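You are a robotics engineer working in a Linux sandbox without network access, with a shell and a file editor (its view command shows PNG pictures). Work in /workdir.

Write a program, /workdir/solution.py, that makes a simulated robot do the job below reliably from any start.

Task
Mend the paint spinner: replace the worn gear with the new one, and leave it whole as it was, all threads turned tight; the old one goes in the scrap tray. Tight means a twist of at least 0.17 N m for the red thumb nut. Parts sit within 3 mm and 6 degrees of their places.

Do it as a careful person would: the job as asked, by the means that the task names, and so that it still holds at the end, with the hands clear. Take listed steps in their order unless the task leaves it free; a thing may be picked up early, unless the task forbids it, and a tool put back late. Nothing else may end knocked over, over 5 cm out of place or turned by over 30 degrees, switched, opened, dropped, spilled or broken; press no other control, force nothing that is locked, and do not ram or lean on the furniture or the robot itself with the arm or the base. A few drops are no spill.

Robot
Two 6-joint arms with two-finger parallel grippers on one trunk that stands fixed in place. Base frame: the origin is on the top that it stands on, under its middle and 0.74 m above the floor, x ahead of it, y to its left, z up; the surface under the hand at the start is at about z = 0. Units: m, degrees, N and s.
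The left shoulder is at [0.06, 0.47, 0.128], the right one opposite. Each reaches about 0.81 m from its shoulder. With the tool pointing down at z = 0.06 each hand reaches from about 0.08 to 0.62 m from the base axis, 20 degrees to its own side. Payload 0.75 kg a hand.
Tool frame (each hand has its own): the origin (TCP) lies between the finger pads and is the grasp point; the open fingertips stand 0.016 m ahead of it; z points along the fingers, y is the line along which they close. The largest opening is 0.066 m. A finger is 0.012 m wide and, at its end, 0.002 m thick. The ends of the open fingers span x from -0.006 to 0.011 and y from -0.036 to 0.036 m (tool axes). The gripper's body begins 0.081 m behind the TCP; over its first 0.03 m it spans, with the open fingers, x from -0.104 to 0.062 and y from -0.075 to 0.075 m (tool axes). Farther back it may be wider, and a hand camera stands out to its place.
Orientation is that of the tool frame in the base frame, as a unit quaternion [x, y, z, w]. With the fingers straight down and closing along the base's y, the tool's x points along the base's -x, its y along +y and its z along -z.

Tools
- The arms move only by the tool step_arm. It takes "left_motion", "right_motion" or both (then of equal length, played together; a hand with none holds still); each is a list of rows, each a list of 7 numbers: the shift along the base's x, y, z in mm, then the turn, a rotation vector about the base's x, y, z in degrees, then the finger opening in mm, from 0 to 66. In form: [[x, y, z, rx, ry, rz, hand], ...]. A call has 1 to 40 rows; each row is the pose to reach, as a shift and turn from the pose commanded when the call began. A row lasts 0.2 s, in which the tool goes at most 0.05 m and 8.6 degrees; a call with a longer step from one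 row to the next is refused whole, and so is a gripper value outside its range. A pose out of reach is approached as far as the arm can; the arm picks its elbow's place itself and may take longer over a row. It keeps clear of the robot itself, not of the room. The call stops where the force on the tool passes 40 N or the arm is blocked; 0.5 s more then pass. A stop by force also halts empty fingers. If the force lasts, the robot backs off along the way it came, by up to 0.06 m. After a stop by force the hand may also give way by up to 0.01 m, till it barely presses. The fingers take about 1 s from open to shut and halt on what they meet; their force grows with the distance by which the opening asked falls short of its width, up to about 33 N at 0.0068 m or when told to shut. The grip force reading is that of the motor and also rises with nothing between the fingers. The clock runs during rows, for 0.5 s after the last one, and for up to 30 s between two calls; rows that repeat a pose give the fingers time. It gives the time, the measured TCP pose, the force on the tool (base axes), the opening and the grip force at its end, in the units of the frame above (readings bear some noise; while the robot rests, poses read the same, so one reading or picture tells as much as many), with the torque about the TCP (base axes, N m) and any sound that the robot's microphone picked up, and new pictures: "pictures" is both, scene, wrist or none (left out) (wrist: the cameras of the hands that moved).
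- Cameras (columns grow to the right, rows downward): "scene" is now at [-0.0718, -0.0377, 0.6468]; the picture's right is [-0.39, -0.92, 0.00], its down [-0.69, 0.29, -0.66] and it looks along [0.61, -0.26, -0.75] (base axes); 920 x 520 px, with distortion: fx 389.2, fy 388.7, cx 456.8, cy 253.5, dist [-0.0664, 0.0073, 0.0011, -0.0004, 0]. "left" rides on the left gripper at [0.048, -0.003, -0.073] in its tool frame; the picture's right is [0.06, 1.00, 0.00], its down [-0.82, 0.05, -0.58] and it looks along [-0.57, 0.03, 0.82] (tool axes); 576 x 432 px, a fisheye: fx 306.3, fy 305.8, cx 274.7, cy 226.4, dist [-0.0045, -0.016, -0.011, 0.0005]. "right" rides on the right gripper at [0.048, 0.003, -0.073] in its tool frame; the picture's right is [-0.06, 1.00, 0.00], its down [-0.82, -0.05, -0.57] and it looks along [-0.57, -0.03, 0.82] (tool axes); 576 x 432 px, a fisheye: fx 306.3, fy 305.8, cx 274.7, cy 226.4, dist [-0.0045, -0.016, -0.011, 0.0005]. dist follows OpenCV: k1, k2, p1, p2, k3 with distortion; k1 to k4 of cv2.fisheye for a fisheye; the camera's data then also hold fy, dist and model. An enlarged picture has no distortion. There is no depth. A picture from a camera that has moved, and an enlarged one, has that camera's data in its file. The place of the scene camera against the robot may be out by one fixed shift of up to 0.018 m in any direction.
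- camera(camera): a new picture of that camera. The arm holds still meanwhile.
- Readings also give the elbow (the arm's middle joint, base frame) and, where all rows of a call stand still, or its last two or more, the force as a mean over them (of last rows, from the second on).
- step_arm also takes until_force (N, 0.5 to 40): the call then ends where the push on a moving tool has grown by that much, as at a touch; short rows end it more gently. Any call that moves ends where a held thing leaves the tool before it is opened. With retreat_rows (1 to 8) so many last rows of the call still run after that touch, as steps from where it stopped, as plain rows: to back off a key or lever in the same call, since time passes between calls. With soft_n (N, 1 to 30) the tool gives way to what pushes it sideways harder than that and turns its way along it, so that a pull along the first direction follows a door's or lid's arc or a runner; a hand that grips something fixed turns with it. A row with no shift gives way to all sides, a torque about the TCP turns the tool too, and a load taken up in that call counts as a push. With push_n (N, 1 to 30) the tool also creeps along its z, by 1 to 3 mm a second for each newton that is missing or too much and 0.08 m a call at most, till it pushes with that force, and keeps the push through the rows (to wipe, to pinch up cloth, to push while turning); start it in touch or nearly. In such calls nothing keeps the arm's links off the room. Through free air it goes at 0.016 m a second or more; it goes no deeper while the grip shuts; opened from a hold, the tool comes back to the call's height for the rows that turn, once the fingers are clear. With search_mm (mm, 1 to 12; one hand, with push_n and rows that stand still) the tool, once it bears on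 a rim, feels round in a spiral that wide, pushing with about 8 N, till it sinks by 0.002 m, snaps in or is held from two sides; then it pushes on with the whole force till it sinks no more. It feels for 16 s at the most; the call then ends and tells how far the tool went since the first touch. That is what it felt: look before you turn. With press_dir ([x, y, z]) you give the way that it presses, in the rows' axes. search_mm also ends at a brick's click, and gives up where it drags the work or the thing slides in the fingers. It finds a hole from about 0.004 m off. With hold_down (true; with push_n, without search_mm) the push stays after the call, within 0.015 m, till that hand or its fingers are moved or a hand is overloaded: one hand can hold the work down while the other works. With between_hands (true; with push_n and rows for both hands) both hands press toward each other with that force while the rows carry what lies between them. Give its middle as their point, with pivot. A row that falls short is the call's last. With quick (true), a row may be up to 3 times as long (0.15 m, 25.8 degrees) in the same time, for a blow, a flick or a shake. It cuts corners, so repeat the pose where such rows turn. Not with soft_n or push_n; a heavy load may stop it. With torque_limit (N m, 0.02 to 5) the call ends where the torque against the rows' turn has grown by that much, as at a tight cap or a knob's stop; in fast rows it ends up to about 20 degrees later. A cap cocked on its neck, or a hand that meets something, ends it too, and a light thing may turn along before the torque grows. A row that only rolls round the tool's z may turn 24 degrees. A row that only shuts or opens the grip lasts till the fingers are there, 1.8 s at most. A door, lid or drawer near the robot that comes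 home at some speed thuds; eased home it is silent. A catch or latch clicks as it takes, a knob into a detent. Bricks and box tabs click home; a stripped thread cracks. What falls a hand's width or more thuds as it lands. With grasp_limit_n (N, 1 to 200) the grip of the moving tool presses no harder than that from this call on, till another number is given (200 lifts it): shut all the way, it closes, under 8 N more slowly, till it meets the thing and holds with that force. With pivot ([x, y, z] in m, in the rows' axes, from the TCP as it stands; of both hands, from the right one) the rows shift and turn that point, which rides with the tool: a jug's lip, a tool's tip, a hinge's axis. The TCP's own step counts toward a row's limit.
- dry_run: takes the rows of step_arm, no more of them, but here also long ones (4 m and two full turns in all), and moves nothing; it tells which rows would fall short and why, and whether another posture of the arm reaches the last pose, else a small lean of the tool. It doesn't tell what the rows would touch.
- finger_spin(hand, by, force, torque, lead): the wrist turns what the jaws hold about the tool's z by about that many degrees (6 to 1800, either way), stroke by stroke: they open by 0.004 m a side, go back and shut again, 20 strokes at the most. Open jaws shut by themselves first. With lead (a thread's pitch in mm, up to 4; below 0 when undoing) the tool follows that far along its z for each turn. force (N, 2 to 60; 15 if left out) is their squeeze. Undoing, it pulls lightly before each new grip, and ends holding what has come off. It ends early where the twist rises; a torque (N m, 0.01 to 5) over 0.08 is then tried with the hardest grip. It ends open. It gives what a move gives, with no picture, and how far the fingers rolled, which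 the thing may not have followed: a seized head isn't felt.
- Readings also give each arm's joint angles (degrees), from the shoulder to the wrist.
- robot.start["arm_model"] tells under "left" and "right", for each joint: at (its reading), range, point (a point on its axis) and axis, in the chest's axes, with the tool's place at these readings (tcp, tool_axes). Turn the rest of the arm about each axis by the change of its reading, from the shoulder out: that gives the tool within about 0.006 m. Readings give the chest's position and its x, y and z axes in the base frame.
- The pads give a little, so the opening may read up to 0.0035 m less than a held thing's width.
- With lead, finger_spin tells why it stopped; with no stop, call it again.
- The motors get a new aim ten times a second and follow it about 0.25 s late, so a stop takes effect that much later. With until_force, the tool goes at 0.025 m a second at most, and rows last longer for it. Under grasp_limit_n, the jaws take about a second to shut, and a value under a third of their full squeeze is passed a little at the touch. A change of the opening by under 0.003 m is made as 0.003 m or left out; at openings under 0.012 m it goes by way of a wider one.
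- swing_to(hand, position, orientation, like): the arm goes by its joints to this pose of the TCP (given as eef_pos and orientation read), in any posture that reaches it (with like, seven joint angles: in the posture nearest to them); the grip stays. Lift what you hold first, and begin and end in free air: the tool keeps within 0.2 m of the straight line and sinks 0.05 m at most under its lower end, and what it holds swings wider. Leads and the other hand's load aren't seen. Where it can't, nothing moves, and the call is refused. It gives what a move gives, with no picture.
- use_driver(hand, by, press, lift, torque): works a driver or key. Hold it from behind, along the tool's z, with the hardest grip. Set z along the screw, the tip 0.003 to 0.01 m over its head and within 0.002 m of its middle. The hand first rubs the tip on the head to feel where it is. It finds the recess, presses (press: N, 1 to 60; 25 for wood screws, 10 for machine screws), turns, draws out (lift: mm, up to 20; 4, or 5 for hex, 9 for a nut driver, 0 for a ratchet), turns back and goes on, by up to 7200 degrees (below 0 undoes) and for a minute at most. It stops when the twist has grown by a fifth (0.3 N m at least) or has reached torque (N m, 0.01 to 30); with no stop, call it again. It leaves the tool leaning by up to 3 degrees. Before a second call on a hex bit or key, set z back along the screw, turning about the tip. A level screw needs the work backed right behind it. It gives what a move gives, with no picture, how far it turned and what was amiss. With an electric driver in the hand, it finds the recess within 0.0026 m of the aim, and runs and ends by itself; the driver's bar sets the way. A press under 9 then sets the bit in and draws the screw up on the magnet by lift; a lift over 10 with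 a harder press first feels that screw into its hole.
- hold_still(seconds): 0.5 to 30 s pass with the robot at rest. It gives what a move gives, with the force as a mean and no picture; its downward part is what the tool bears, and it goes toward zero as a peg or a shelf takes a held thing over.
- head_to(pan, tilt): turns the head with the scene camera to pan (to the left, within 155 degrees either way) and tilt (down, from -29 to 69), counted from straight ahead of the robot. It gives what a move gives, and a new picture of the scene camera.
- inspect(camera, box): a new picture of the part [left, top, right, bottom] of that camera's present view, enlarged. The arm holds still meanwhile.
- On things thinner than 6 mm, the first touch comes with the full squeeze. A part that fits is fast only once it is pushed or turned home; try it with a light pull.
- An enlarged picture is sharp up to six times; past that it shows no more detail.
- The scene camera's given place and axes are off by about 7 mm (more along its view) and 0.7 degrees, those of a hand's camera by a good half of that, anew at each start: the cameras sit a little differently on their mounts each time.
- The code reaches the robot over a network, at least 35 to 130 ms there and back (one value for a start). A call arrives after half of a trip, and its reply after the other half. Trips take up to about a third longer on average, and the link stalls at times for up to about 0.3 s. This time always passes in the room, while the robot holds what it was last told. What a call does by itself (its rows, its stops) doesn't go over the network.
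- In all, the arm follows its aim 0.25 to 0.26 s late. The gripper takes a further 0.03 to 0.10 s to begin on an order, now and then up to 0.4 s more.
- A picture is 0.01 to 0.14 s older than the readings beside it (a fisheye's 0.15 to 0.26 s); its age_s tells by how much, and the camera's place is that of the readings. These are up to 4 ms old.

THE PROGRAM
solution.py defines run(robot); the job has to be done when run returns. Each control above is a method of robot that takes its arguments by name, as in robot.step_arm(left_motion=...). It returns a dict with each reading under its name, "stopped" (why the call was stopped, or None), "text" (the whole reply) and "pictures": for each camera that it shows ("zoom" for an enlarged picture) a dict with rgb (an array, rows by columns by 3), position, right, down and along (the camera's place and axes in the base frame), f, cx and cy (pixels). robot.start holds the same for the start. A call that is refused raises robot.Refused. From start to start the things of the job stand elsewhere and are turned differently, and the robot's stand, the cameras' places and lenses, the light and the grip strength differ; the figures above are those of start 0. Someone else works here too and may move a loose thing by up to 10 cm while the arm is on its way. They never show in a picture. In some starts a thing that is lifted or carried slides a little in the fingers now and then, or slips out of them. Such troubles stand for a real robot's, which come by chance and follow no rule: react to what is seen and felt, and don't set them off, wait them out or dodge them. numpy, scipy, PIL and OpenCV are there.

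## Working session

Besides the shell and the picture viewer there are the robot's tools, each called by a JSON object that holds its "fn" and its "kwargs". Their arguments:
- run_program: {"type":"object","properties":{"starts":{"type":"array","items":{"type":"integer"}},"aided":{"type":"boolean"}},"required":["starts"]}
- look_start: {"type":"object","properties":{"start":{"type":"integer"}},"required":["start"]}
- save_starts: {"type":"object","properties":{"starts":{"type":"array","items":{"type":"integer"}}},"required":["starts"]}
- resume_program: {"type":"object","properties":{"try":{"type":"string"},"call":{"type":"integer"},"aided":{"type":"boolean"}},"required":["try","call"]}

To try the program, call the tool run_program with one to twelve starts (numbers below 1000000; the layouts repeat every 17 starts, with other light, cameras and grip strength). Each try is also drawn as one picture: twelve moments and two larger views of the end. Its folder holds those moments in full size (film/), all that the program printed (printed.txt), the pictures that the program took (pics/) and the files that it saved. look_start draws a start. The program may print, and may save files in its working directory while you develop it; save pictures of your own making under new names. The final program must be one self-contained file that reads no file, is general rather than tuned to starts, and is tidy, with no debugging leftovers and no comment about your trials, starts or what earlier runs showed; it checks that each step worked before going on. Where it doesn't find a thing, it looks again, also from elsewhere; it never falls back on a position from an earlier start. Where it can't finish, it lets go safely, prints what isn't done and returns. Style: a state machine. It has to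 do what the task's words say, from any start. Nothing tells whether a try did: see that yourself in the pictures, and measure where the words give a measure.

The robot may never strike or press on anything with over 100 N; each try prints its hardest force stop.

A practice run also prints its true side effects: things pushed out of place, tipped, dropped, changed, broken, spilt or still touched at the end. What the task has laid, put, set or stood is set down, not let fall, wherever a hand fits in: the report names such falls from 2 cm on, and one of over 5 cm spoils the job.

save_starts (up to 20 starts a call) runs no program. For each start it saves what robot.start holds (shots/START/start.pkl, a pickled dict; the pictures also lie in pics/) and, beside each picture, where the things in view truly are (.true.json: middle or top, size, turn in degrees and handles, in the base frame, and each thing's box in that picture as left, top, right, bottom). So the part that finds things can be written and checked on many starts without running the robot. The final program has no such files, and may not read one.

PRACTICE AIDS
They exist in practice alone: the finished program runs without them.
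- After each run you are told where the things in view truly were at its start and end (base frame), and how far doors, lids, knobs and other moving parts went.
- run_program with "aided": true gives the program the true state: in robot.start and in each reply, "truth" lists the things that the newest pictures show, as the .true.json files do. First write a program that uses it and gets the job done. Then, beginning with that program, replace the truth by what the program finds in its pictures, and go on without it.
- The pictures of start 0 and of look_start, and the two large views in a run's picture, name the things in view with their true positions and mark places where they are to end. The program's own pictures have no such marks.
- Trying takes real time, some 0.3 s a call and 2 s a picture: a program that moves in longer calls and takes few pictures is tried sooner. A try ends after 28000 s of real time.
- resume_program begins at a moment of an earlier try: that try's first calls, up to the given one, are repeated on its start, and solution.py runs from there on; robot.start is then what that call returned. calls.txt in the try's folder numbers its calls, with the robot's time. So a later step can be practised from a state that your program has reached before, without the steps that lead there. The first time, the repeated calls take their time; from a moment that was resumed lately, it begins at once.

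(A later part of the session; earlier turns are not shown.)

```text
truly, at the end (base frame, m): paint spinner base middle [0.279, -0.022, 0.049], turned -114.0 degrees; new gear middle [0.265, -0.053, 0.036], turned 139.0 degrees; black gear middle [0.28, -0.022, 0.04], turned -47.0 degrees; orange gear bridge middle [0.279, -0.022, 0.053], turned -114.0 degrees; grey platter middle [0.01, -0.137, 0.017], turned -92.0 degrees; red thumb nut middle [0.222, -0.156, 0.015], turned 155.0 degrees; worn gear middle [0.302, -0.275, 0.023], turned -145.0 degrees; spinner scrap top [0.304, -0.275, 0.012], turned 174.0 degrees; scrap tray middle [0.304, -0.275, 0.021], turned 174.0 degrees; brown work board middle [0.347, -0.029, 0.004], turned -91.0 degrees
meet the robot's body; short by 0.02 m and 2.0 degrees)"] {}
[363 548s]     move [   6.2 -131.7   30.4] e [0. 0. 0. 0. 0. 0.] w 31.1 F [0.0, 1.8, -6.4]
RECOVER: the arm has fallen short
[363 548s] STATE RECOVER platter real 1756
[364 548s] !! step_arm None ["right hand out of reach, approached as far as the arm can: row 1 (row 1: the arm would meet the robot's body; short by 0.019 m and 2.0 degrees)"] {}
[364 548s]     move [   6.1 -131.5   30.5] e [0. 0. 0. 0. 0. 0.] w 31.1 F [0.3, 1.2, -5.0]
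RECOVER: the arm has fallen short
[364 548s] STATE RECOVER platter real 1758
[365 549s] !! step_arm None ["right hand out of reach, approached as far as the arm can: row 1 (row 1: the arm would meet the robot's body; short by 0.02 m and 2.0 degrees)"] {}
[365 549s]     move [   6.2 -131.4   30.7] e [0. 0. 0. 0. 0. 0.] w 31.1 F [-0.4, 0.9, -4.8]
RECOVER: the arm has fallen short
[365 549s] STATE RECOVER platter real 1760
[366 550s] !! step_arm None ["right hand out of reach, approached as far as the arm can: row 1 (row 1: the arm would meet the robot's body; short by 0.019 m and 2.0 degrees)"] {}
[366 550s]     move [   6.2 -131.3   30.8] e [0. 0. 0. 0. 0. 0.] w 31.1 F [-0.5, 1.0, -6.0]
RECOVER: the arm has fallen short
[366 550s] STATE RECOVER platter real 1762
[367 551s] !! step_arm None ["right hand out of reach, approached as far as the arm can: row 1 (row 1: the arm would meet the robot's body; short by 0.018 m and 2.0 degrees)"] {}
[367 551s]     move [   6.1 -131.    30.9] e [0. 0. 0. 0. 0. 0.] w 31.1 F [-0.3, 1.8, -4.6]
RECOVER: the arm has fallen short
[367 551s] STATE RECOVER platter real 1765
[368 552s] !! step_arm None ["right hand out of reach, approached as far as the arm can: row 1 (row 1: the arm would meet the robot's body; short by 0.019 m and 2.0 degrees)"] {}
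[368 552s]     move [   6.1 -130.9   31. ] e [0. 0. 0. 0. 0. 0.] w 31.1 F [-0.1, 1.6, -4.5]
RECOVER: the arm has fallen short
[368 552s] STATE GIVE_UP platter real 1767
[369 552s] !! step_arm None ["right hand out of reach, approached as far as the arm can: row 1 (row 1: the arm would meet the robot's body; short by 0.018 m and 2.0 degrees)"] {}
[369 552s]     move [   6.1 -130.8   31.1] e [0. 0. 0. 0. 0. 0.] w 31.1 F [-1.0, 1.6, -4.7]
[370 553s] !! step_arm None ["right hand out of reach, approached as far as the arm can: row 1 (row 1: the arm would meet the robot's body; short by 0.009 m and 1.0 degrees)"] {}
Not done: fit the platter, fit the red nut, tighten the nut, put the spinner back.

start 123: the program ran to its end; ended at 783 s after 515 calls; force stops 0; side effects: none; picture: runs/041_start123/film.png
truly, at the start (base frame, m): paint spinner base middle [0.334, -0.03, 0.049], turned -90.0 degrees; new gear middle [0.38, -0.195, 0.019], turned 74.0 degrees; grey platter middle [0.334, -0.03, 0.068], turned -90.0 degrees; red thumb nut middle [0.334, -0.03, 0.085], turned -90.0 degrees; spinner scrap top [0.345, -0.384, 0.012], turned -91.0 degrees; brown work board middle [0.331, -0.109, 0.004], turned -91.0 degrees; leaflet middle [0.608, 0.017, 0.133], turned -91.0 degrees; scrap tray middle [0.345, -0.384, 0.021], turned -91.0 degrees
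truly, at the end (base frame, m): paint spinner base middle [0.334, -0.03, 0.049], turned -90.0 degrees; new gear middle [0.334, -0.064, 0.036], turned 121.0 degrees; orange gear bridge middle [0.334, -0.03, 0.053], turned -90.0 degrees; grey platter middle [0.334, -0.03, 0.068], turned -60.0 degrees; red thumb nut middle [0.334, -0.03, 0.085], turned -125.0 degrees; worn gear middle [0.344, -0.383, 0.023], turned -175.0 degrees; spinner scrap top [0.345, -0.384, 0.012], turned -91.0 degrees; scrap tray middle [0.345, -0.384, 0.021], turned -91.0 degrees; brown work board middle [0.331, -0.109, 0.004], turned -91.0 degrees
, -0.8] q7 34.3 tw 0.16
[495 759s]     roll [329.6 -31.2  98.9] e [-1.69 -0.1   1.51 -0.15  0.4   0.82] w 22.7 F [-0.1, -1.2, 0.1] q7 46.2 tw 0.12
[496 760s]     roll [329.5 -30.7  98.7] e [-1.79  0.4   1.33 -0.03  0.39  0.55] w 22.7 F [-1.6, -1.3, 0.6] q7 58.5 tw 0.15
[497 761s]     roll [329.5 -30.5  98.7] e [-1.79  0.6   1.36 -0.03  0.26  1.04] w 22.7 F [-2.0, -2.3, 0.3] q7 70.0 tw 0.18
[498 761s]     roll [329.7 -30.2  98.7] e [-1.59  0.9   1.39  0.02  0.35  0.78] w 22.7 F [3.3, 6.1, 2.0] q7 82.2 tw 0.15
[499 762s]     roll [329.8 -29.8  98.6] e [-1.49  1.3   1.41  0.16  0.28  0.96] w 22.4 F [0.8, 0.1, 0.7] q7 94.1 tw 0.29
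[500 763s]     roll [329.8 -29.8  98.6] e [-1.49  1.3   1.42  0.16  0.24  1.13] w 22.4 F [-5.0, -7.7, 0.2] q7 96.9 tw 0.25
[501 764s]     roll [329.8 -29.7  98.6] e [-1.49  1.4   1.44  0.05  0.25  1.19] w 22.4 F [-4.7, -8.3, 0.1] q7 99.9 tw 0.25
[502 765s]     roll [329.9 -29.7  98.6] e [-1.39  1.4   1.44  0.15  0.17  1.06] w 22.4 F [3.2, 4.8, 1.2] q7 103.0 tw 0.31
[503 765s]     roll [330.  -29.8  98.7] e [-1.29  1.3   1.55  0.04  0.18  1.14] w 22.4 F [-3.6, -6.2, 0.1] q7 106.0 tw 0.33
[504 766s]     roll [330.1 -29.8  98.6] e [-1.19  1.3   1.46  0.04  0.15  1.32] w 22.4 F [4.4, 5.7, 2.2] q7 108.8 tw 0.35
[505 767s]     roll [330.2 -29.8  98.6] e [-1.09  1.3   1.47  0.09  0.21  0.83] w 22.4 F [5.1, 7.9, 3.9] q7 112.2 tw 0.39
[506 768s]     roll [330.1 -29.7  98.7] e [-1.19  1.4   1.57  0.08  0.17  1.12] w 22.4 F [-1.8, -3.7, 0.0] q7 115.0 tw 0.44
[507 769s]     roll [330.1 -29.5  98.6] e [-1.18  1.59  1.48  0.02  0.04  1.28] w 22.4 F [4.5, 7.8, 3.4] q7 117.9 tw 0.42
[509 771s]     grip [330.1 -29.5  98.9] e [-0.    0.    0.21 -0.04  0.16 -0.1 ] w 44.3 F [0.7, 1.0, -1.0] q7 117.9 tw 0.07
[510 772s]     move [331.4 -27.5 140.9] e [ 1.22  1.99  5.91  0.39 -0.24 -0.2 ] w 44.3 F [-1.9, -1.9, -0.3]
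[511 772s]   see platter m 1.00 [331.1 -30.6  58.6] tilt [-0.1  0. ] yaw -90.6 d [0.2 0.2 0.1] 0.2s
[512 772s]   see red nut m 0.95 [331.1 -30.7  79.3] tilt [-0.  0.] yaw -81.9 d [-0.3  0.5 -1.3] 0.3s
The nut has taken a twist of 0.28 N m.
[512 772s] STATE PUT_BACK  real 2693
[513 778s]     move [332.4 -28.1 135.6] e [ 0.06  0.32  0.56 -0.13  0.15  0.04] w 44.3 F [3.8, 4.7, 0.9]
[514 778s]   see platter m 0.98 [330.9 -30.9  58.5] tilt [-0.   0.1] yaw -90.6 d [-0.2 -0.2 -0.1] 0.1s
[514 778s] STATE LEAVE  real 2703
[515 783s]     move [ 291.5 -461.   233. ] e [ 1.36 -0.91  2.96  0.18  0.2   0.03] w 44.3 F [2.3, -1.0, -0.2]
The spinner is mended.

start 109: the program ran to its end; ended at 958 s after 617 calls; force stops 0; side effects: none; picture: runs/041_start109/film.png
truly, at the start (base frame, m): paint spinner base middle [0.361, 0.034, 0.049], turned -102.0 degrees; new gear middle [0.402, -0.108, 0.019], turned -93.0 degrees; grey platter middle [0.361, 0.034, 0.068], turned -102.0 degrees; red thumb nut middle [0.361, 0.034, 0.085], turned -102.0 degrees; spinner scrap top [0.273, -0.184, 0.012], turned 11.0 degrees; scrap tray middle [0.273, -0.184, 0.021], turned 11.0 degrees; brown work board middle [0.337, -0.05, 0.004], turned -92.0 degrees; leaflet middle [0.631, -0.05, 0.133], turned -90.0 degrees
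truly, at the end (base frame, m): paint spinner base middle [0.369, 0.032, 0.049], turned -99.0 degrees; new gear middle [0.363, -0.002, 0.036], turned -60.0 degrees; orange gear bridge middle [0.368, 0.032, 0.053], turned -99.0 degrees; grey platter middle [0.369, 0.032, 0.068], turned -99.0 degrees; red thumb nut middle [0.369, 0.032, 0.085], turned 78.0 degrees; worn gear middle [0.274, -0.181, 0.023], turned -130.0 degrees; spinner scrap top [0.273, -0.183, 0.012], turned 11.0 degrees; scrap tray middle [0.273, -0.183, 0.021], turned 11.0 degrees; brown work board middle [0.338, -0.05, 0.004], turned -92.0 degrees
   0.71   0.04   1.54   3.  ] w 30.7 F [-18.0, -14.2, 1.4]
[595 932s]   see platter m 0.89 [345.1  49.1  55.8] tilt [0.1 0. ] yaw -101.1 d [-0.1 -0.3  0.1] 0.2s
[596 934s]     press [345.6  49.   82.8] e [-34.71  21.51   0.65   0.65   1.27   3.29] w 30.7 F [2.8, 20.2, -1.9]
[597 934s]   see platter m 0.91 [345.3  49.2  55.7] tilt [ 0. -0.] yaw -101.3 d [-0.  -0.2 -0. ] 0.2s
[598 935s]     press [346.  49.  83.] e [-41.11  25.5    0.81   1.03   1.37   3.53] w 30.7 F [-6.1, 11.2, -0.8]
[599 935s]   see platter m 0.92 [345.6  49.3  55.9] tilt [ 0.2 -0.1] yaw -101.5 d [-0.  -0.1  0. ] 0.2s
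[600 936s]     press [364.2  37.9  82.9] e [-29.75  18.35   0.77   0.65   1.12   2.83] w 30.7 F [-13.1, -7.1, -1.0]
[601 936s]   see platter m 0.91 [363.9  38.1  55.8] tilt [-0.  0.] yaw -102.5 d [ 0.   0.1 -0. ] 0.2s
[602 939s]     press [363.9  37.8  81.9] e [ 48.95 -27.52  -0.22  -1.46  -1.19  -4.56] w 31.0 F [11.4, -4.2, 5.7]
[603 939s]   see platter m 0.93 [363.6  36.7  55.4] tilt [0.  0.1] yaw -103.7 d [-1.  -0.2  0.5] 0.2s
[604 940s]     press [364.1  38.5  82.5] e [ 55.95 -32.83   0.37  -1.56  -1.36  -5.79] w 31.0 F [0.8, -24.2, 0.5]
[605 940s]   see platter m 0.93 [363.8  37.3  56. ] tilt [-0.1  0.1] yaw -103.3 d [-0.  -0.   0.1] 0.2s
[606 942s]     press [363.7  38.9  82.7] e [ 56.55 -32.69   0.51  -1.6   -1.56  -5.88] w 31.0 F [3.0, -19.7, 0.1]
[607 942s]   see platter m 0.92 [363.7  37.9  56.2] tilt [-0.3  0.1] yaw -102.9 d [0.1 0.2 0. ] 0.1s
[608 943s]     press [341.3  52.4  82. ] e [ 34.41 -18.69  -0.13  -0.94  -1.01  -3.25] w 31.0 F [9.7, 10.1, -2.7]
[609 943s]   see platter m 0.92 [341.2  51.8  55.5] tilt [ 0.2 -0.1] yaw -100.3 d [ 0.1  0.1 -0. ] 0.2s
[610 946s]     press [363.6  41.   83. ] e [-38.34  24.46   0.87   0.41   1.3    3.57] w 30.7 F [-15.7, -5.9, -0.1]
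[611 946s]   see platter m 0.90 [362.9  40.5  56.5] tilt [ 0.5 -0.1] yaw -98.1 d [ 0.5 -0.5 -0. ] 0.1s
[613 949s]     grip [362.7  40.3  82.2] e [-0.91 -0.7  -0.82 -0.23  0.12  0.01] w 52.8 F [3.3, 5.2, -1.1] q7 -10.7 tw 0.08
[614 951s]     move [362.6  40.9 133.9] e [-1.02 -0.13  2.19 -0.03  0.03  0.1 ] w 52.8 F [0.4, 2.6, -0.2]
[615 952s]     move [356.5  28.4 131.9] e [ 0.47  0.71  2.06  0.24 -0.03 -0.08] w 52.8 F [4.4, 7.4, 2.0]
[616 952s]   see platter m 0.79 [362.6  40.6  55.8] tilt [-0.  -0.1] yaw -97.9 d [-0.4  0.  -0.7] 0.1s
[616 952s] STATE LEAVE  real 3430
[617 958s]     move [ 289.5 -458.7  232.1] e [-0.35  1.2   2.11  0.03  0.19 -0.34] w 52.8 F [1.1, 1.6, -1.3]
The spinner is mended.
```

```bash
cd /workdir; ls; ls runs | tail -20; cat runs/041_start113/printed.txt | cut -c1-220 | tail -120
```

```text
a2.py
baseT.pkl
bt.py
build.sh
cam.py
dev.json
dev2.py
dev3.py
dev4.py
devlib.py
e1.py
e10.py
e11.py
e12.py
e13.py
e14.py
e2.py
e3.py
e4.py
e5.py
e6.py
e7.py
e8.py
e9.py
ea.py
ed.py
f1.py
f2.py
f3.py
final_036.py
g1.py
g10.py
g11.py
g12.py
g13.py
g14.py
g2.py
g3.py
g4.py
g5.py
g6.py
g7.py
g8.py
g9.py
kin.py
layouts.py
n1.py
n2.py
n3.py
n4.py
n5.py
p1.py
park.png
park.py
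pics
plot.py
rl.py
runs
s1.py
s2.py
s3.py
s_again.py
sc.py
shots
sk.py
solution.py
src
src_018
src_019
src_021
src_024
src_026
src_027
src_027b
src_029
src_032
src_036
src_041
start0
sv.py
t1.py
t11.py
tools_sheet.py
u1.py
u2.py
u3.py
u4.py
u5.py
u6.py
view
vis0.py
vt.py
wall.png
036_start96
036_start97
036_start98
036_start99
037_start103
038_start103
039_start103
040_start103
041_start108
041_start109
041_start110
041_start111
041_start112
041_start113
041_start115
041_start118
041_start119
041_start120
041_start122
041_start123
[297 435s]   see spinner m 0.75 [274.1 -13.1   6.2] tilt [-0.1 -0.6] yaw -113.1 d [-0.1 -0.  -0.2] 0.3s
[298 439s]     settle [275.6 -10.  113.1] e [ 0.34  1.33 -1.17  0.2   0.02 -0.21] w 27.6 F [4.1, 9.3, 0.6]
[299 439s]   see bridge m 0.92 [274.5 -12.   95. ] tilt [-0.5 -1.6] yaw -113.3 d [ 0. -0. -0.] 0.4s
[299 439s]   hold [ 2.8 -0.  18. ] tilt [-0.  -0.4] yaw -0.1
[300 439s]   see spinner m 0.75 [274.3 -13.2   6.2] tilt [-0.3 -0.6] yaw -113.1 d [ 0.2 -0.2  0.1] 0.4s
[301 444s]     settle [275.6 -12.7 113. ] e [ 0.48 -1.28 -1.4  -0.2   0.06 -0.01] w 27.6 F [2.3, 4.6, -1.2]
[302 447s]     settle [274.1  -9.7 115.5] e [-0.97  1.76  1.13  0.29 -0.29  0.1 ] w 27.6 F [4.5, 9.5, 0.9]
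[303 450s]     settle [275.5 -11.6 114.3] e [ 0.39 -0.18 -0.13  0.22  0.05 -0.01] w 27.6 F [4.6, 8.1, 1.4]
[304 450s]   see bridge m 0.89 [274.5 -13.7  96.2] tilt [-0.6 -1.6] yaw -113.1 d [ 0. -0.  0.] 0.3s
[304 450s]   hold [ 2.8 -0.  18. ] tilt [-0.  -0.4] yaw -0.1
[305 450s]   see spinner m 0.73 [274.5 -13.4   6.1] tilt [-0.2 -0.5] yaw -113.1 d [ 0.2 -0.1 -0.1] 0.3s
[306 452s]     press [274.6 -12.3 100.7] e [-0.25 -0.31  1.4   0.29  0.15 -0.05] w 27.6 F [-2.3, -6.2, 0.0]
[307 452s]   see bridge m 0.88 [273.3 -14.9  82.6] tilt [ 0.2 -0.2] yaw -113.1 d [-0. -0.  0.] 0.3s
[307 452s]   hold [ 2.9 -0.  18. ] tilt [-0.1 -0.4] yaw -0.1
[308 454s]     press [275.1 -11.1  92. ] e [-0.35  0.35  1.3   0.04  0.18  0.02] w 27.6 F [1.4, 1.6, 2.8]
[309 455s]     press [275.1 -11.1  83.2] e [-0.33  0.34  1.2   0.04  0.16  0.03] w 27.6 F [0.2, 1.2, 3.6]
[310 456s]     press [275.1 -11.2  74.3] e [-0.41  0.13  1.1  -0.03  0.24 -0.06] w 27.6 F [0.1, 2.3, 3.9]
[311 458s]     press [275.1 -11.4  65.8] e [-0.39 -0.18  1.47 -0.2   0.26  0.03] w 27.6 F [-0.5, -0.4, 4.1]
[312 459s]     press [275.3 -11.2  65.2] e [-0.17 -0.04  5.57  0.18  0.08 -0.01] w 27.6 F [2.0, 5.0, 11.5]
[314 460s]     grip [275.6 -11.1  66.2] e [0.21 0.12 1.03 0.1  0.06 0.01] w 49.7 F [3.6, 6.5, 0.9] q7 -2.5 tw -0.00
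[315 462s]     move [275.9 -11.8 138. ] e [ 0.57 -0.56  4.74  0.4  -0.22  0.17] w 49.7 F [1.4, 3.0, 1.1]
[316 462s]   see spinner m 0.64 [274.4 -13.3   6.4] tilt [ 0.  -0.2] yaw -113.0 d [-0.1  0.1  0.3] 2.8s
[317 462s]   see bridge m 0.72 [274.3 -13.5  47.7] tilt [0.4 0.1] yaw -112.9 d [-0.1 -0.1  0.8] 0.3s
[317 462s] STATE PICK platter real 1563
[318 467s]     move [274.6 -12.4 136.2] e [-0.9  -1.    2.91  0.03  0.16  0.14] w 49.7 F [1.2, 2.5, -0.4]
[319 467s]   see spinner m 0.68 [273.4 -12.3   6.3] tilt [ 0.2 -0.3] yaw -112.9 d [-1.   1.  -0.2] 2.5s
[320 473s]     move [  80.3 -186.7  135.6] e [-0.69  1.02  2.34  0.08  0.1  -0.05] w 49.7 F [-0.5, 2.3, 0.3]
[321 473s]   see platter m 1.00 [  80.9 -190.1   -0.3] tilt [ 0. -0.] yaw -89.8 d [ 0.4 -0.1 -0. ] 0.2s
[322 475s]     move [  80.8 -186.6  135.7] e [-0.38  1.18  2.42  0.03  0.12  0.04] w 53.6 F [1.8, 1.3, -0.5]
[323 478s]     settle [  81.7 -180.2   42.8] e [ 0.22  1.58  0.89  0.03 -0.01 -0.2 ] w 53.6 F [2.0, 4.6, -1.5]
[324 478s]   see platter m 0.10 [  88.1 -183.9   -3.2] tilt [-1.1  0. ] yaw -94.2 d [ 7.2  6.2 -2.9] 1.2s
PICK: the platter is not where it should be
[324 478s] STATE RECOVER platter real 1602
[326 482s]     grip [  80.6 -181.3   42.9] e [-1.13 -1.07  0.12 -0.23  0.27 -0.15] w 65.5 F [0.1, -3.0, -2.1] q7 0.1 tw -0.06
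[327 484s]     move [  81.2 -180.8  134.8] e [-0.56 -0.55  1.53  0.02  0.13  0.19] w 65.5 F [-0.7, -2.5, -2.2]
[328 485s] STATE RETRIEVE platter real 1613
[329 486s]     move [  81.3 -188.2  133. ] e [ 0.16 -0.43 -0.32  0.01 -0.05  0.08] w 65.5 F [-0.9, -2.5, -0.3]
[330 486s]   see platter m 0.08 [  89.9 -180.4   -2.2] tilt [-1. -0.] yaw -86.6 d [ 9.   9.8 -1.9] 2.1s
[331 491s]     move [277.6 -11.  134.9] e [ 2.72 -0.37  1.64  0.36 -0.22 -0.24] w 65.5 F [4.4, 6.2, 2.2]
[332 491s]   see platter m 0.25 [272.8 -16.   34.8] tilt [-0.1 -0.3] yaw -111.9 d [ -0.8  -3.5 -21.9] 3.1s
[333 499s]     move [ 289.8 -460.6  229.1] e [-0.21 -0.5  -0.92 -0.1   0.25 -0.33] w 65.5 F [-0.2, -0.2, 1.6]
[335 506s]     move [279.5 -16.9 132.4] e [-2.49  0.94 -0.85  0.07  0.01  0.18] w 65.5 F [3.4, 5.5, 0.0]
[336 506s]   see platter m 0.15 [283.1 -22.6   5.7] tilt [ 2.1 -0.4] yaw -89.0 d [ 2.2 -2.5 -0.6] 2.1s
[337 510s]     move [259.4 -17.6 133.6] e [-2.45  0.24  0.34  0.08 -0.04  0.28] w 65.5 F [1.5, 5.5, 1.0]
[338 510s]   see platter m 0.28 [270.5 -16.9  35.8] tilt [-0.7  0.8] yaw -82.6 d [  9.6   3.2 -21. ] 3.1s
[339 517s]     move [  74.3 -279.1  228.2] e [ 0.16  0.78 -1.78 -0.37  0.03  0.16] w 65.5 F [2.1, -0.2, -1.7]
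[341 520s]     move [   6.4 -135.9  133. ] e [ 0.89 -0.75 -0.25 -0.12 -0.08 -0.06] w 65.5 F [1.0, -4.6, -1.9]
[342 520s]   see platter m 1.00 [   6.9 -134.6   -0.3] tilt [0.1 0. ] yaw -91.0 d [ 1.1  3.  -6.6] 0.1s
[342 520s] STATE PICK platter real 1694
[343 523s]     move [277.4 -12.8 134.6] e [ 2.62 -2.18  1.31 -0.08  0.09 -0.13] w 65.5 F [-1.5, -3.2, -1.5]
[344 523s]   see spinner m 0.68 [274.5 -13.3   6.1] tilt [ 0.  -0.1] yaw -112.8 d [ 1.  -1.  -0.2] 2.4s
[345 529s]     move [   7.8 -131.4  133.4] e [ 0.9   0.7   0.1   0.22 -0.05 -0.2 ] w 65.5 F [-1.7, 4.7, 0.9]
[346 529s]   see platter m 1.00 [   7.3 -134.8   -0.2] tilt [0.2 0. ] yaw -91.0 d [ 0.3 -0.2  0.1] 0.2s
[347 530s]     move [   8.2 -131.6  133.4] e [ 0.83  0.66  0.1   0.24 -0.12 -0.15] w 53.9 F [0.0, 0.3, -1.2]
[348 534s]     settle [   5.8 -126.9   41.3] e [-0.42  0.65 -0.67 -0.03 -0.02  0.04] w 53.9 F [-0.2, -0.7, -1.5]
[349 534s]   see platter m 0.99 [   7.3 -134.8   -0.1] tilt [ 0.2 -0. ] yaw -91.0 d [0.  0.  0.1] 0.1s
[350 536s]     press [   6.6 -129.7   27.3] e [-0.3   2.28  1.8   0.51 -0.    0.15] w 53.9 F [0.1, -2.6, 1.5]
[351 537s]     press [   6.5 -130.4   26.4] e [-0.47  2.17  2.89  0.84  0.04  0.14] w 53.9 F [-0.4, 1.0, 3.4]
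[352 537s]     press [   6.5 -131.7   25. ] e [-0.6   1.48  3.56  0.68  0.07  0.07] w 53.9 F [0.7, -0.7, 1.9]
[354 540s]     grip [   6.3 -132.5   25. ] e [-0.16 -0.85 -0.05 -0.33 -0.17 -0.08] w 31.1 F [0.1, -1.9, 0.6] q7 -0.0 tw -0.01
[355 541s] !! step_arm None ["right hand out of reach, approached as far as the arm can: row 1 (row 1: the arm would meet the robot's body; short by 0.008 m and 0.0 degrees)"] {}
[355 541s]     move [   6.3 -132.6   28.5] e [0. 0. 0. 0. 0. 0.] w 31.1 F [0.3, 0.2, -6.6]
PICK: the arm has fallen short
[355 541s] STATE RECOVER platter real 1739
[356 542s] !! step_arm None ["right hand out of reach, approached as far as the arm can: row 1 (row 1: the arm would meet the robot's body; short by 0.019 m and 2.0 degrees)"] {}
[356 542s]     move [   6.3 -132.7   29.3] e [0. 0. 0. 0. 0. 0.] w 31.1 F [0.1, 0.7, -6.6]
RECOVER: the arm has fallen short
[356 542s] STATE RECOVER platter real 1741
[357 542s] !! step_arm None ["right hand out of reach, approached as far as the arm can: row 1 (row 1: the arm would meet the robot's body; short by 0.019 m and 2.0 degrees)"] {}
[357 542s]     move [   6.3 -132.6   29.5] e [0. 0. 0. 0. 0. 0.] w 31.1 F [-0.3, 0.9, -7.0]
RECOVER: the arm has fallen short
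[357 542s] STATE RECOVER platter real 1743
[358 543s] !! step_arm None ["right hand out of reach, approached as far as the arm can: row 1 (row 1: the arm would meet the robot's body; short by 0.019 m and 2.0 degrees)"] {}
[358 543s]     move [   6.2 -132.4   29.7] e [0. 0. 0. 0. 0. 0.] w 31.1 F [0.2, 0.9, -7.0]
RECOVER: the arm has fallen short
[358 543s] STATE RECOVER platter real 1745
[359 544s] !! step_arm None ["right hand out of reach, approached as far as the arm can: row 1 (row 1: the arm would meet the robot's body; short by 0.019 m and 2.0 degrees)"] {}
[359 544s]     move [   6.2 -132.2   29.7] e [0. 0. 0. 0. 0. 0.] w 31.1 F [0.4, 1.4, -6.4]
RECOVER: the arm has fallen short
[359 544s] STATE RECOVER platter real 1747
[360 545s] !! step_arm None ["right hand out of reach, approached as far as the arm can: row 1 (row 1: the arm would meet the robot's body; short by 0.019 m and 2.0 degrees)"] {}
[360 545s]     move [   6.2 -132.1   29.9] e [0. 0. 0. 0. 0. 0.] w 31.1 F [-0.7, 0.8, -7.0]
RECOVER: the arm has fallen short
[360 545s] STATE RECOVER platter real 1750
[361 546s] !! step_arm None ["right hand out of reach, approached as far as the arm can: row 1 (row 1: the arm would meet the robot's body; short by 0.019 m and 2.0 degrees)"] {}
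[361 546s]     move [   6.2 -131.9   30.1] e [0. 0. 0. 0. 0. 0.] w 31.1 F [-0.3, 1.3, -6.9]
RECOVER: the arm has fallen short
[361 546s] STATE RECOVER platter real 1752
[362 547s] !! step_arm None ["right hand out of reach, approached as far as the arm can: row 1 (row 1: the arm would meet the robot's body; short by 0.018 m and 2.0 degrees)"] {}
[362 547s]     move [   6.2 -131.8   30.2] e [0. 0. 0. 0. 0. 0.] w 31.1 F [-0.4, 1.2, -6.2]
RECOVER: the arm has fallen short
[362 547s] STATE RECOVER platter real 1754
[363 548s] !! step_arm None ["right hand out of reach, approached as far as the arm can: row 1 (row 1: the arm would meet the robot's body; short by 0.02 m and 2.0 degrees)"] {}
[363 548s]     move [   6.2 -131.7   30.4] e [0. 0. 0. 0. 0. 0.] w 31.1 F [0.0, 1.8, -6.4]
RECOVER: the arm has fallen short
[363 548s] STATE RECOVER platter real 1756
[364 548s] !! step_arm None ["right hand out of reach, approached as far as the arm can: row 1 (row 1: the arm would meet the robot's body; short by 0.019 m and 2.0 degrees)"] {}
[364 548s]     move [   6.1 -131.5   30.5] e [0. 0. 0. 0. 0. 0.] w 31.1 F [0.3, 1.2, -5.0]
RECOVER: the arm has fallen short
[364 548s] STATE RECOVER platter real 1758
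[365 549s] !! step_arm None ["right hand out of reach, approached as far as the arm can: row 1 (row 1: the arm would meet the robot's body; short by 0.02 m and 2.0 degrees)"] {}
[365 549s]     move [   6.2 -131.4   30.7] e [0. 0. 0. 0. 0. 0.] w 31.1 F [-0.4, 0.9, -4.8]
RECOVER: the arm has fallen short
[365 549s] STATE RECOVER platter real 1760
[366 550s] !! step_arm None ["right hand out of reach, approached as far as the arm can: row 1 (row 1: the arm would meet the robot's body; short by 0.019 m and 2.0 degrees)"] {}
[366 550s]     move [   6.2 -131.3   30.8] e [0. 0. 0. 0. 0. 0.] w 31.1 F [-0.5, 1.0, -6.0]
RECOVER: the arm has fallen short
[366 550s] STATE RECOVER platter real 1762
[367 551s] !! step_arm None ["right hand out of reach, approached as far as the arm can: row 1 (row 1: the arm would meet the robot's body; short by 0.018 m and 2.0 degrees)"] {}
[367 551s]     move [   6.1 -131.    30.9] e [0. 0. 0. 0. 0. 0.] w 31.1 F [-0.3, 1.8, -4.6]
RECOVER: the arm has fallen short
[367 551s] STATE RECOVER platter real 1765
[368 552s] !! step_arm None ["right hand out of reach, approached as far as the arm can: row 1 (row 1: the arm would meet the robot's body; short by 0.019 m and 2.0 degrees)"] {}
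[368 552s]     move [   6.1 -130.9   31. ] e [0. 0. 0. 0. 0. 0.] w 31.1 F [-0.1, 1.6, -4.5]
RECOVER: the arm has fallen short
[368 552s] STATE GIVE_UP platter real 1767
[369 552s] !! step_arm None ["right hand out of reach, approached as far as the arm can: row 1 (row 1: the arm would meet the robot's body; short by 0.018 m and 2.0 degrees)"] {}
[369 552s]     move [   6.1 -130.8   31.1] e [0. 0. 0. 0. 0. 0.] w 31.1 F [-1.0, 1.6, -4.7]
[370 553s] !! step_arm None ["right hand out of reach, approached as far as the arm can: row 1 (row 1: the arm would meet the robot's body; short by 0.009 m and 1.0 degrees)"] {}
Not done: fit the platter, fit the red nut, tighten the nut, put the spinner back.
```

```bash
cd /workdir; cat src/a_head.py; cat src/d_arm.py
```

```text
"""Mends the paint spinner: strips it, scraps the worn gear, fits the new one and builds it up again.

Lengths are in mm and angles in degrees. Poses are 4 x 4 matrices in the frame of the arm's readings.
"""
from contextlib import suppress
from dataclasses import dataclass
from enum import Enum, auto
from itertools import product

import cv2
import numpy as np
from numpy.linalg import inv, norm
from scipy.optimize import least_squares
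from scipy.spatial.transform import Rotation


# ---------------------------------------------------------------------------------------- poses

UP = np.array([0., 0., 1.])


def pose(x=0., y=0., z=0., rx=0., ry=0., rz=0.):
    """A pose from a position and a rotation vector."""
    T = np.eye(4)
    T[:3, :3] = Rotation.from_rotvec([rx, ry, rz], degrees=True).as_matrix()
    T[:3, 3] = x, y, z
    return T


def down(x, y, z, yaw):
    """The tool pointing down, with its x axis (the camera's side) along the azimuth yaw."""
    return pose(x, y, z, rz=yaw) @ pose(rx=180)


def gap(A, B):
    """The shift and the turn, in base axes, that lead from pose B to pose A."""
    turn = Rotation.from_matrix(A[:3, :3] @ B[:3, :3].T).as_rotvec(degrees=True)
    return np.r_[A[:3, 3] - B[:3, 3], turn]


def moved(T, shift=(0, 0, 0), turn=(0, 0, 0)):
    """T shifted, and turned about its own origin, in base axes."""
    out = pose(0, 0, 0, *turn) @ T
    out[:3, 3] = T[:3, 3] + shift
    return out


def raised(T, by):
    return moved(T, (0, 0, by))


def apply(T, points):
    return np.asarray(points, float) @ T[:3, :3].T + T[:3, 3]


def frame(axes, origin):
    """A pose from three rounded axes and an origin in metres."""
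    u, _, v = np.linalg.svd(np.array(axes, float).T)
    T = np.eye(4)
    T[:3, :3], T[:3, 3] = u @ v, np.array(origin) * 1000
    return T


def heading(vector):
    return np.degrees(np.arctan2(vector[1], vector[0]))


def facing(T, yaw):
    """T turned about its own z, which points up, until its x has this heading."""
    return T @ pose(rz=yaw - heading(T[:3, 0]))


def angle(a, b):
    return np.degrees(np.arctan2(norm(np.cross(a, b)), a @ b))


def wrap(value, period=360):
    return (value + period / 2) % period - period / 2


def span(half, step):
    count = int(round(half / step))
    return np.arange(-count, count + 1) * step


# ------------------------------------------------------------------------------------------ arm

class Setback(Exception):
    """A step did not work out."""


class Arm:
    """One arm with its camera. The joints sag and stick, so each command leads the wanted pose by that much."""

    JOINTS = [0, 1, 3, 4, 5, 6]
    SHAKE = np.array([.7, 1.1, .9, .5, .6, .8])
    HAND = 200          # from the wrist to the TCP
    STRETCH = 565       # the farthest that the wrist is sent from the shoulder
    FOLD = 195          # the nearest that the wrist is sent to the shoulder's upright axis

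    def __init__(self, robot, side):
        start, model = robot.start, robot.start['arm_model'][side]
        chest = frame(start['chest axes'], start['chest position'])
        self.robot, self.side = robot, side
        self.zero = np.array(model['at'])[self.JOINTS]
        self.points = apply(chest, 1000 * np.array(model['point'])[self.JOINTS])
        self.axes = np.array(model['axis'])[self.JOINTS] @ chest[:3, :3].T
        self.home = chest @ frame(model['tool_axes'], model['tcp'])
        self.shoulder = self.points[1]
        self.offset = np.zeros(6)       # how far the joints truly stand from their readings
        self.read(start)
        self.goal = self.command = self.pose
        self.goal_joints, self.slack, self.trim = self.joints, np.zeros(6), np.zeros(6)
        self.opening = 66
        self.lens = View(start['pictures'][side])
        self.mount = inv(self.pose) @ self.lens.pose

    # kinematics

    def forward(self, joints):
        """The tool's pose at these joint angles, and how it changes with each of them."""
        T, points, axes = np.eye(4), [], []
        turns = Rotation.from_rotvec(self.axes * (joints - self.zero)[:, None], degrees=True).as_matrix()
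        for point, axis, turn in zip(self.points, self.axes, turns):
            points.append(apply(T, point))
            axes.append(T[:3, :3] @ axis)
            T = T @ np.block([[turn, (point - turn @ point)[:, None]], [np.eye(4)[3]]])
        T = T @ self.home
        return T, np.c_[np.radians(np.cross(axes, T[:3, 3] - points)), axes].T

    def inverse(self, T, seed=None):
        """The joint angles for a pose, with the elbow up."""
        waist = self.bearing(T)
        joints = np.array([waist, 20, 80, 0, 80, wrap(waist + 180 - heading(T[:3, 0]))] if seed is None else seed)
        for _ in range(40):
            here, slopes = self.forward(joints)
            miss = gap(T, here)
            if abs(miss).max() < 1e-3:
                break
            change = np.linalg.solve(slopes.T @ slopes + 1e-3 * np.eye(6), slopes.T @ miss)
            joints = joints + change * min(1, 15 / abs(change).max())
        return joints

    def bearing(self, T):
        return heading(T[:3, 3] - self.shoulder)

    def reach(self, T):
        return norm((T[:3, 3] - self.shoulder)[:2])

    def swung(self, T, rise):
        """The pose that the shoulder alone makes of T in raising it by so much."""
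        turn = np.cross(T[:3, 3] - self.shoulder, [0, 0, 1]) * np.degrees(rise / self.reach(T) ** 2)
        return pose(*self.shoulder, *turn) @ pose(*-self.shoulder) @ T

    def leaned(self, T):
        """T with the fingers leaning outward or inward as far as it takes to reach it."""
        axis = np.cross(T[:3, 3] - self.shoulder, UP) / self.reach(T)
        for lean in sorted(span(50, 1), key=abs):
            L = moved(T, turn=axis * lean)
            wrist = apply(L, [0, 0, -self.HAND]) - self.shoulder
            if norm(wrist) < self.STRETCH and norm(wrist[:2]) > self.FOLD:
                return L
        raise Setback('a place is out of reach')

    # commands

    def read(self, reply):
        side = self.side
        tool = frame(Rotation.from_quat(reply[f'{side}_orientation']).as_matrix().T, reply[f'{side}_eef_pos'])
        self.joints = self.inverse(tool, np.array(reply[f'{side}_joint angles'])[self.JOINTS]) + self.offset
        self.pose = self.forward(self.joints)[0]
        self.width = 1000 * reply[f'{side}_width']
        self.thrust = reply[f'{side}_ft_force'][2]
        self.twist = -self.pose[:3, 2] @ reply[f'{side}_wrist_torque']

    def lead(self, shake=0):
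        """The command that brings the joints to their goal against sag and friction."""
        reach = self.reach(self.goal) / 1000
        sag = np.array([0, 3.1 * reach - .35, .55, 0, 0, 0]) - self.trim
        friction = np.array([.28, 1.7 * reach, .5, .17, .22, .35])
        return self.forward(self.goal_joints - self.offset - sag + friction * self.slack + shake)[0]

    def aim(self, joints):
        self.slack = np.clip(self.slack + (joints - self.goal_joints) / .12, -1, 1)
        self.goal_joints, self.goal = joints, self.forward(joints)[0]
        return self.lead()

    def path(self, T, step):
        """The commands for a way to T that curves round the shoulder, in rows of at most step mm."""
        first, last = self.goal_joints, self.inverse(T)
        start, end = (np.array([self.bearing(P), self.reach(P), P[2, 3]]) for P in (self.goal, T))
        length = norm((end - start) * [np.radians(max(start[1], end[1])), 1, 1])
        turn = max(norm(gap(T, self.goal)[3:]), abs((last - first) @ [-1, 0, 0, 0, 0, 1]))
        count, commands = int(np.ceil(max(length / step, turn / 6.5, 1))), []
        for share in np.arange(1, count + 1) / count:
            bearing, reach, height = start + share * (end - start)
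            between = self.forward(first + share * (last - first))[0]
            between[:3, 3] = apply(pose(*self.shoulder[:2], rz=bearing), [reach, 0, height])
            commands.append(self.aim(self.inverse(between, self.goal_joints)))
        return commands

    def call(self, control, command, **arguments):
        """Runs a control that ends on this command. If it fails, the next move sets out from where the arm stands."""
        try:
            reply = control(**arguments)
        except self.robot.Refused as refusal:
            trouble = f'refused: {refusal}'
        else:
            self.read(reply)
            trouble = reply['stopped'] or 'out of reach' in reply['text'] and 'the arm has fallen short'
            self.command = self.forward(self.joints - self.offset)[0] if trouble else command
        if trouble:
            self.aim(self.joints)
            raise Setback(trouble)

    def play(self, rows, command, **options):
        motion = [[*map(float, row), float(self.opening)] for row in rows]
        self.call(self.robot.step_arm, command, **{f'{self.side}_motion': motion}, **options)

    def send(self, commands, **options):
        if len(commands) > 24:
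            self.send(commands[:-24], **options)
        first, *rows = (gap(C, self.command) for C in commands[-24:])
        count = int(max(norm(first[:3]) / 48, norm(first[3:]) / 8.4)) + 1
        self.play([first * (k + 1) / count for k in range(count)] + rows, commands[-1], **options)

    # moves

    def swing(self, T):
        """Goes to T by the joints, which also sets the tracked command anew."""
        self.trim[:] = 0
        command = self.aim(self.inverse(T))
        self.call(self.robot.swing_to, command, hand=self.side, position=(command[:3, 3] / 1000).tolist(),
                  orientation=Rotation.from_matrix(command[:3, :3]).as_quat().tolist(),
                  like=np.insert(self.goal_joints, 2, 0).tolist())

    def move(self, *poses, step=35):
        """Goes through the poses and comes to rest without straining against the joints' friction."""
        commands = [C for T in poses for C in self.path(T, step)]
        self.slack[:] = 0
        self.send(commands + commands[-1:] + [self.lead()] * 2)

    def press(self, T, step=4):
        """Goes toward T and keeps pushing if something is in the way."""
        self.send(self.path(T, step))

    def sink(self, height, step=4):
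        """Presses down to this height by the shoulder alone, so that no other joint starts to slip."""
        self.press(self.swung(self.goal, height - self.goal[2, 3]), step)

    def borne(self):
        """Whether something keeps the tool from coming down."""
        return self.pose[2, 3] > self.goal[2, 3] + 3.5

    def relax(self):
        """Stays where the tool is, pushing on nothing."""
        self.aim(self.joints)
        self.slack[:] = 0
        self.send([self.lead()])

    def settle(self, T, step=25):
        """Goes to T and shakes the joints loose, so that they come to rest in the middle of their friction."""
        commands = self.path(T, step)
        self.slack[:] = 0
        shakes = [self.lead(self.SHAKE * (1 - .08 * k) * (-1) ** k) for k in range(10)]
        self.send(commands + shakes + [self.lead()] * 2)
        if norm(gap(self.pose, self.goal)[:3]) > 15:
            raise Setback('the hand is held up')
        self.trim = np.clip(self.trim + .4 * np.clip(self.goal_joints - self.joints, -.6, .6), -2, 2)

    def roll(self, to, advance=0., **options):
        """Turns the last joint alone to this angle, while the tool advances along its axis."""
        by, axis = to - self.goal_joints[5], self.command[:3, 2]
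        shares = np.linspace(0, 1, int(np.ceil(abs(by) / 24 + .01)) + 1)[1:]
        self.goal, command = (T @ pose(z=advance, rz=by) for T in (self.goal, self.command))
        self.goal_joints = self.inverse(self.goal, [*self.goal_joints[:5], to])
        self.play([np.r_[axis * advance, axis * by] * share for share in shares], command, **options)

    def grip(self, opening, force=20):
        self.opening = opening
        self.send([self.command], grasp_limit_n=force)

    # camera

    def calibrate(self, sights):
        """Fits the wrist's offsets and the camera's mount to sights of a level thing: (joints, pose as seen)."""
        def places(v):
            return [self.forward(joints + np.r_[0, 0, 0, v[:3]])[0] @ pose(*v[3:9]) @ self.mount @ seen
                    for joints, seen in sights]

        def misses(v):
            level = pose(*v[9:12], rz=v[12])
            return np.concatenate([v[:9] / [2, 2, 3, 5, 5, .1, .6, .6, .6],
                                   *[gap(T, level) / np.repeat([.15, .06], 3) for T in places(v)]])

        first = places(np.zeros(9))[0]
        best = least_squares(misses, np.r_[np.zeros(9), first[:3, 3], heading(first[:3, 0])]).x
        self.mount = pose(*best[3:9]) @ self.mount
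        self.offset[3:] += best[:3]
        self.joints = self.joints + np.r_[0, 0, 0, best[:3]]
        self.aim(self.joints)
        self.pose = self.goal
        view = self.look(apply(self.pose, [(0, -46, 16), (0, 46, 16)]))
        view.hidden[:] = 0
        shifts = np.array(list(product(span(1.5, .5), span(1, .5), span(20, .5)))) @ self.pose[:3, :3].T
        (fingers, _), = view.peaks([self.pose], shifts, FINGER_TIPS, .4)
        fingers = inv(self.pose) @ view.fit(fingers, FINGER_TIPS, [.3, .3, 3, .05, .05, .05])
        self.mount = pose(z=-fingers[2, 3]) @ self.mount

    def look(self, points=None):
        """A view from the hand: enlarged round these points, or whole."""
        if points is None:
            view = View(self.robot.camera(camera=self.side)['pictures'][self.side])
        else:
            self.lens.pose = self.pose @ self.mount
            uv = self.lens.project(points)
            half = np.clip(np.ptp(uv, axis=0).max() / 2, 50, 200)
            middle = np.clip((uv.min(0) + uv.max(0)) / 2, half, self.lens.size - half)
            box = np.r_[middle - half, middle + half].astype(int).tolist()
            view = View(self.robot.inspect(camera=self.side, box=box)['pictures']['zoom'])
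        view.pose = self.pose @ self.mount
        for hull in finger_hulls(self.width):
            view.hide(apply(self.pose, hull))
        return view
```

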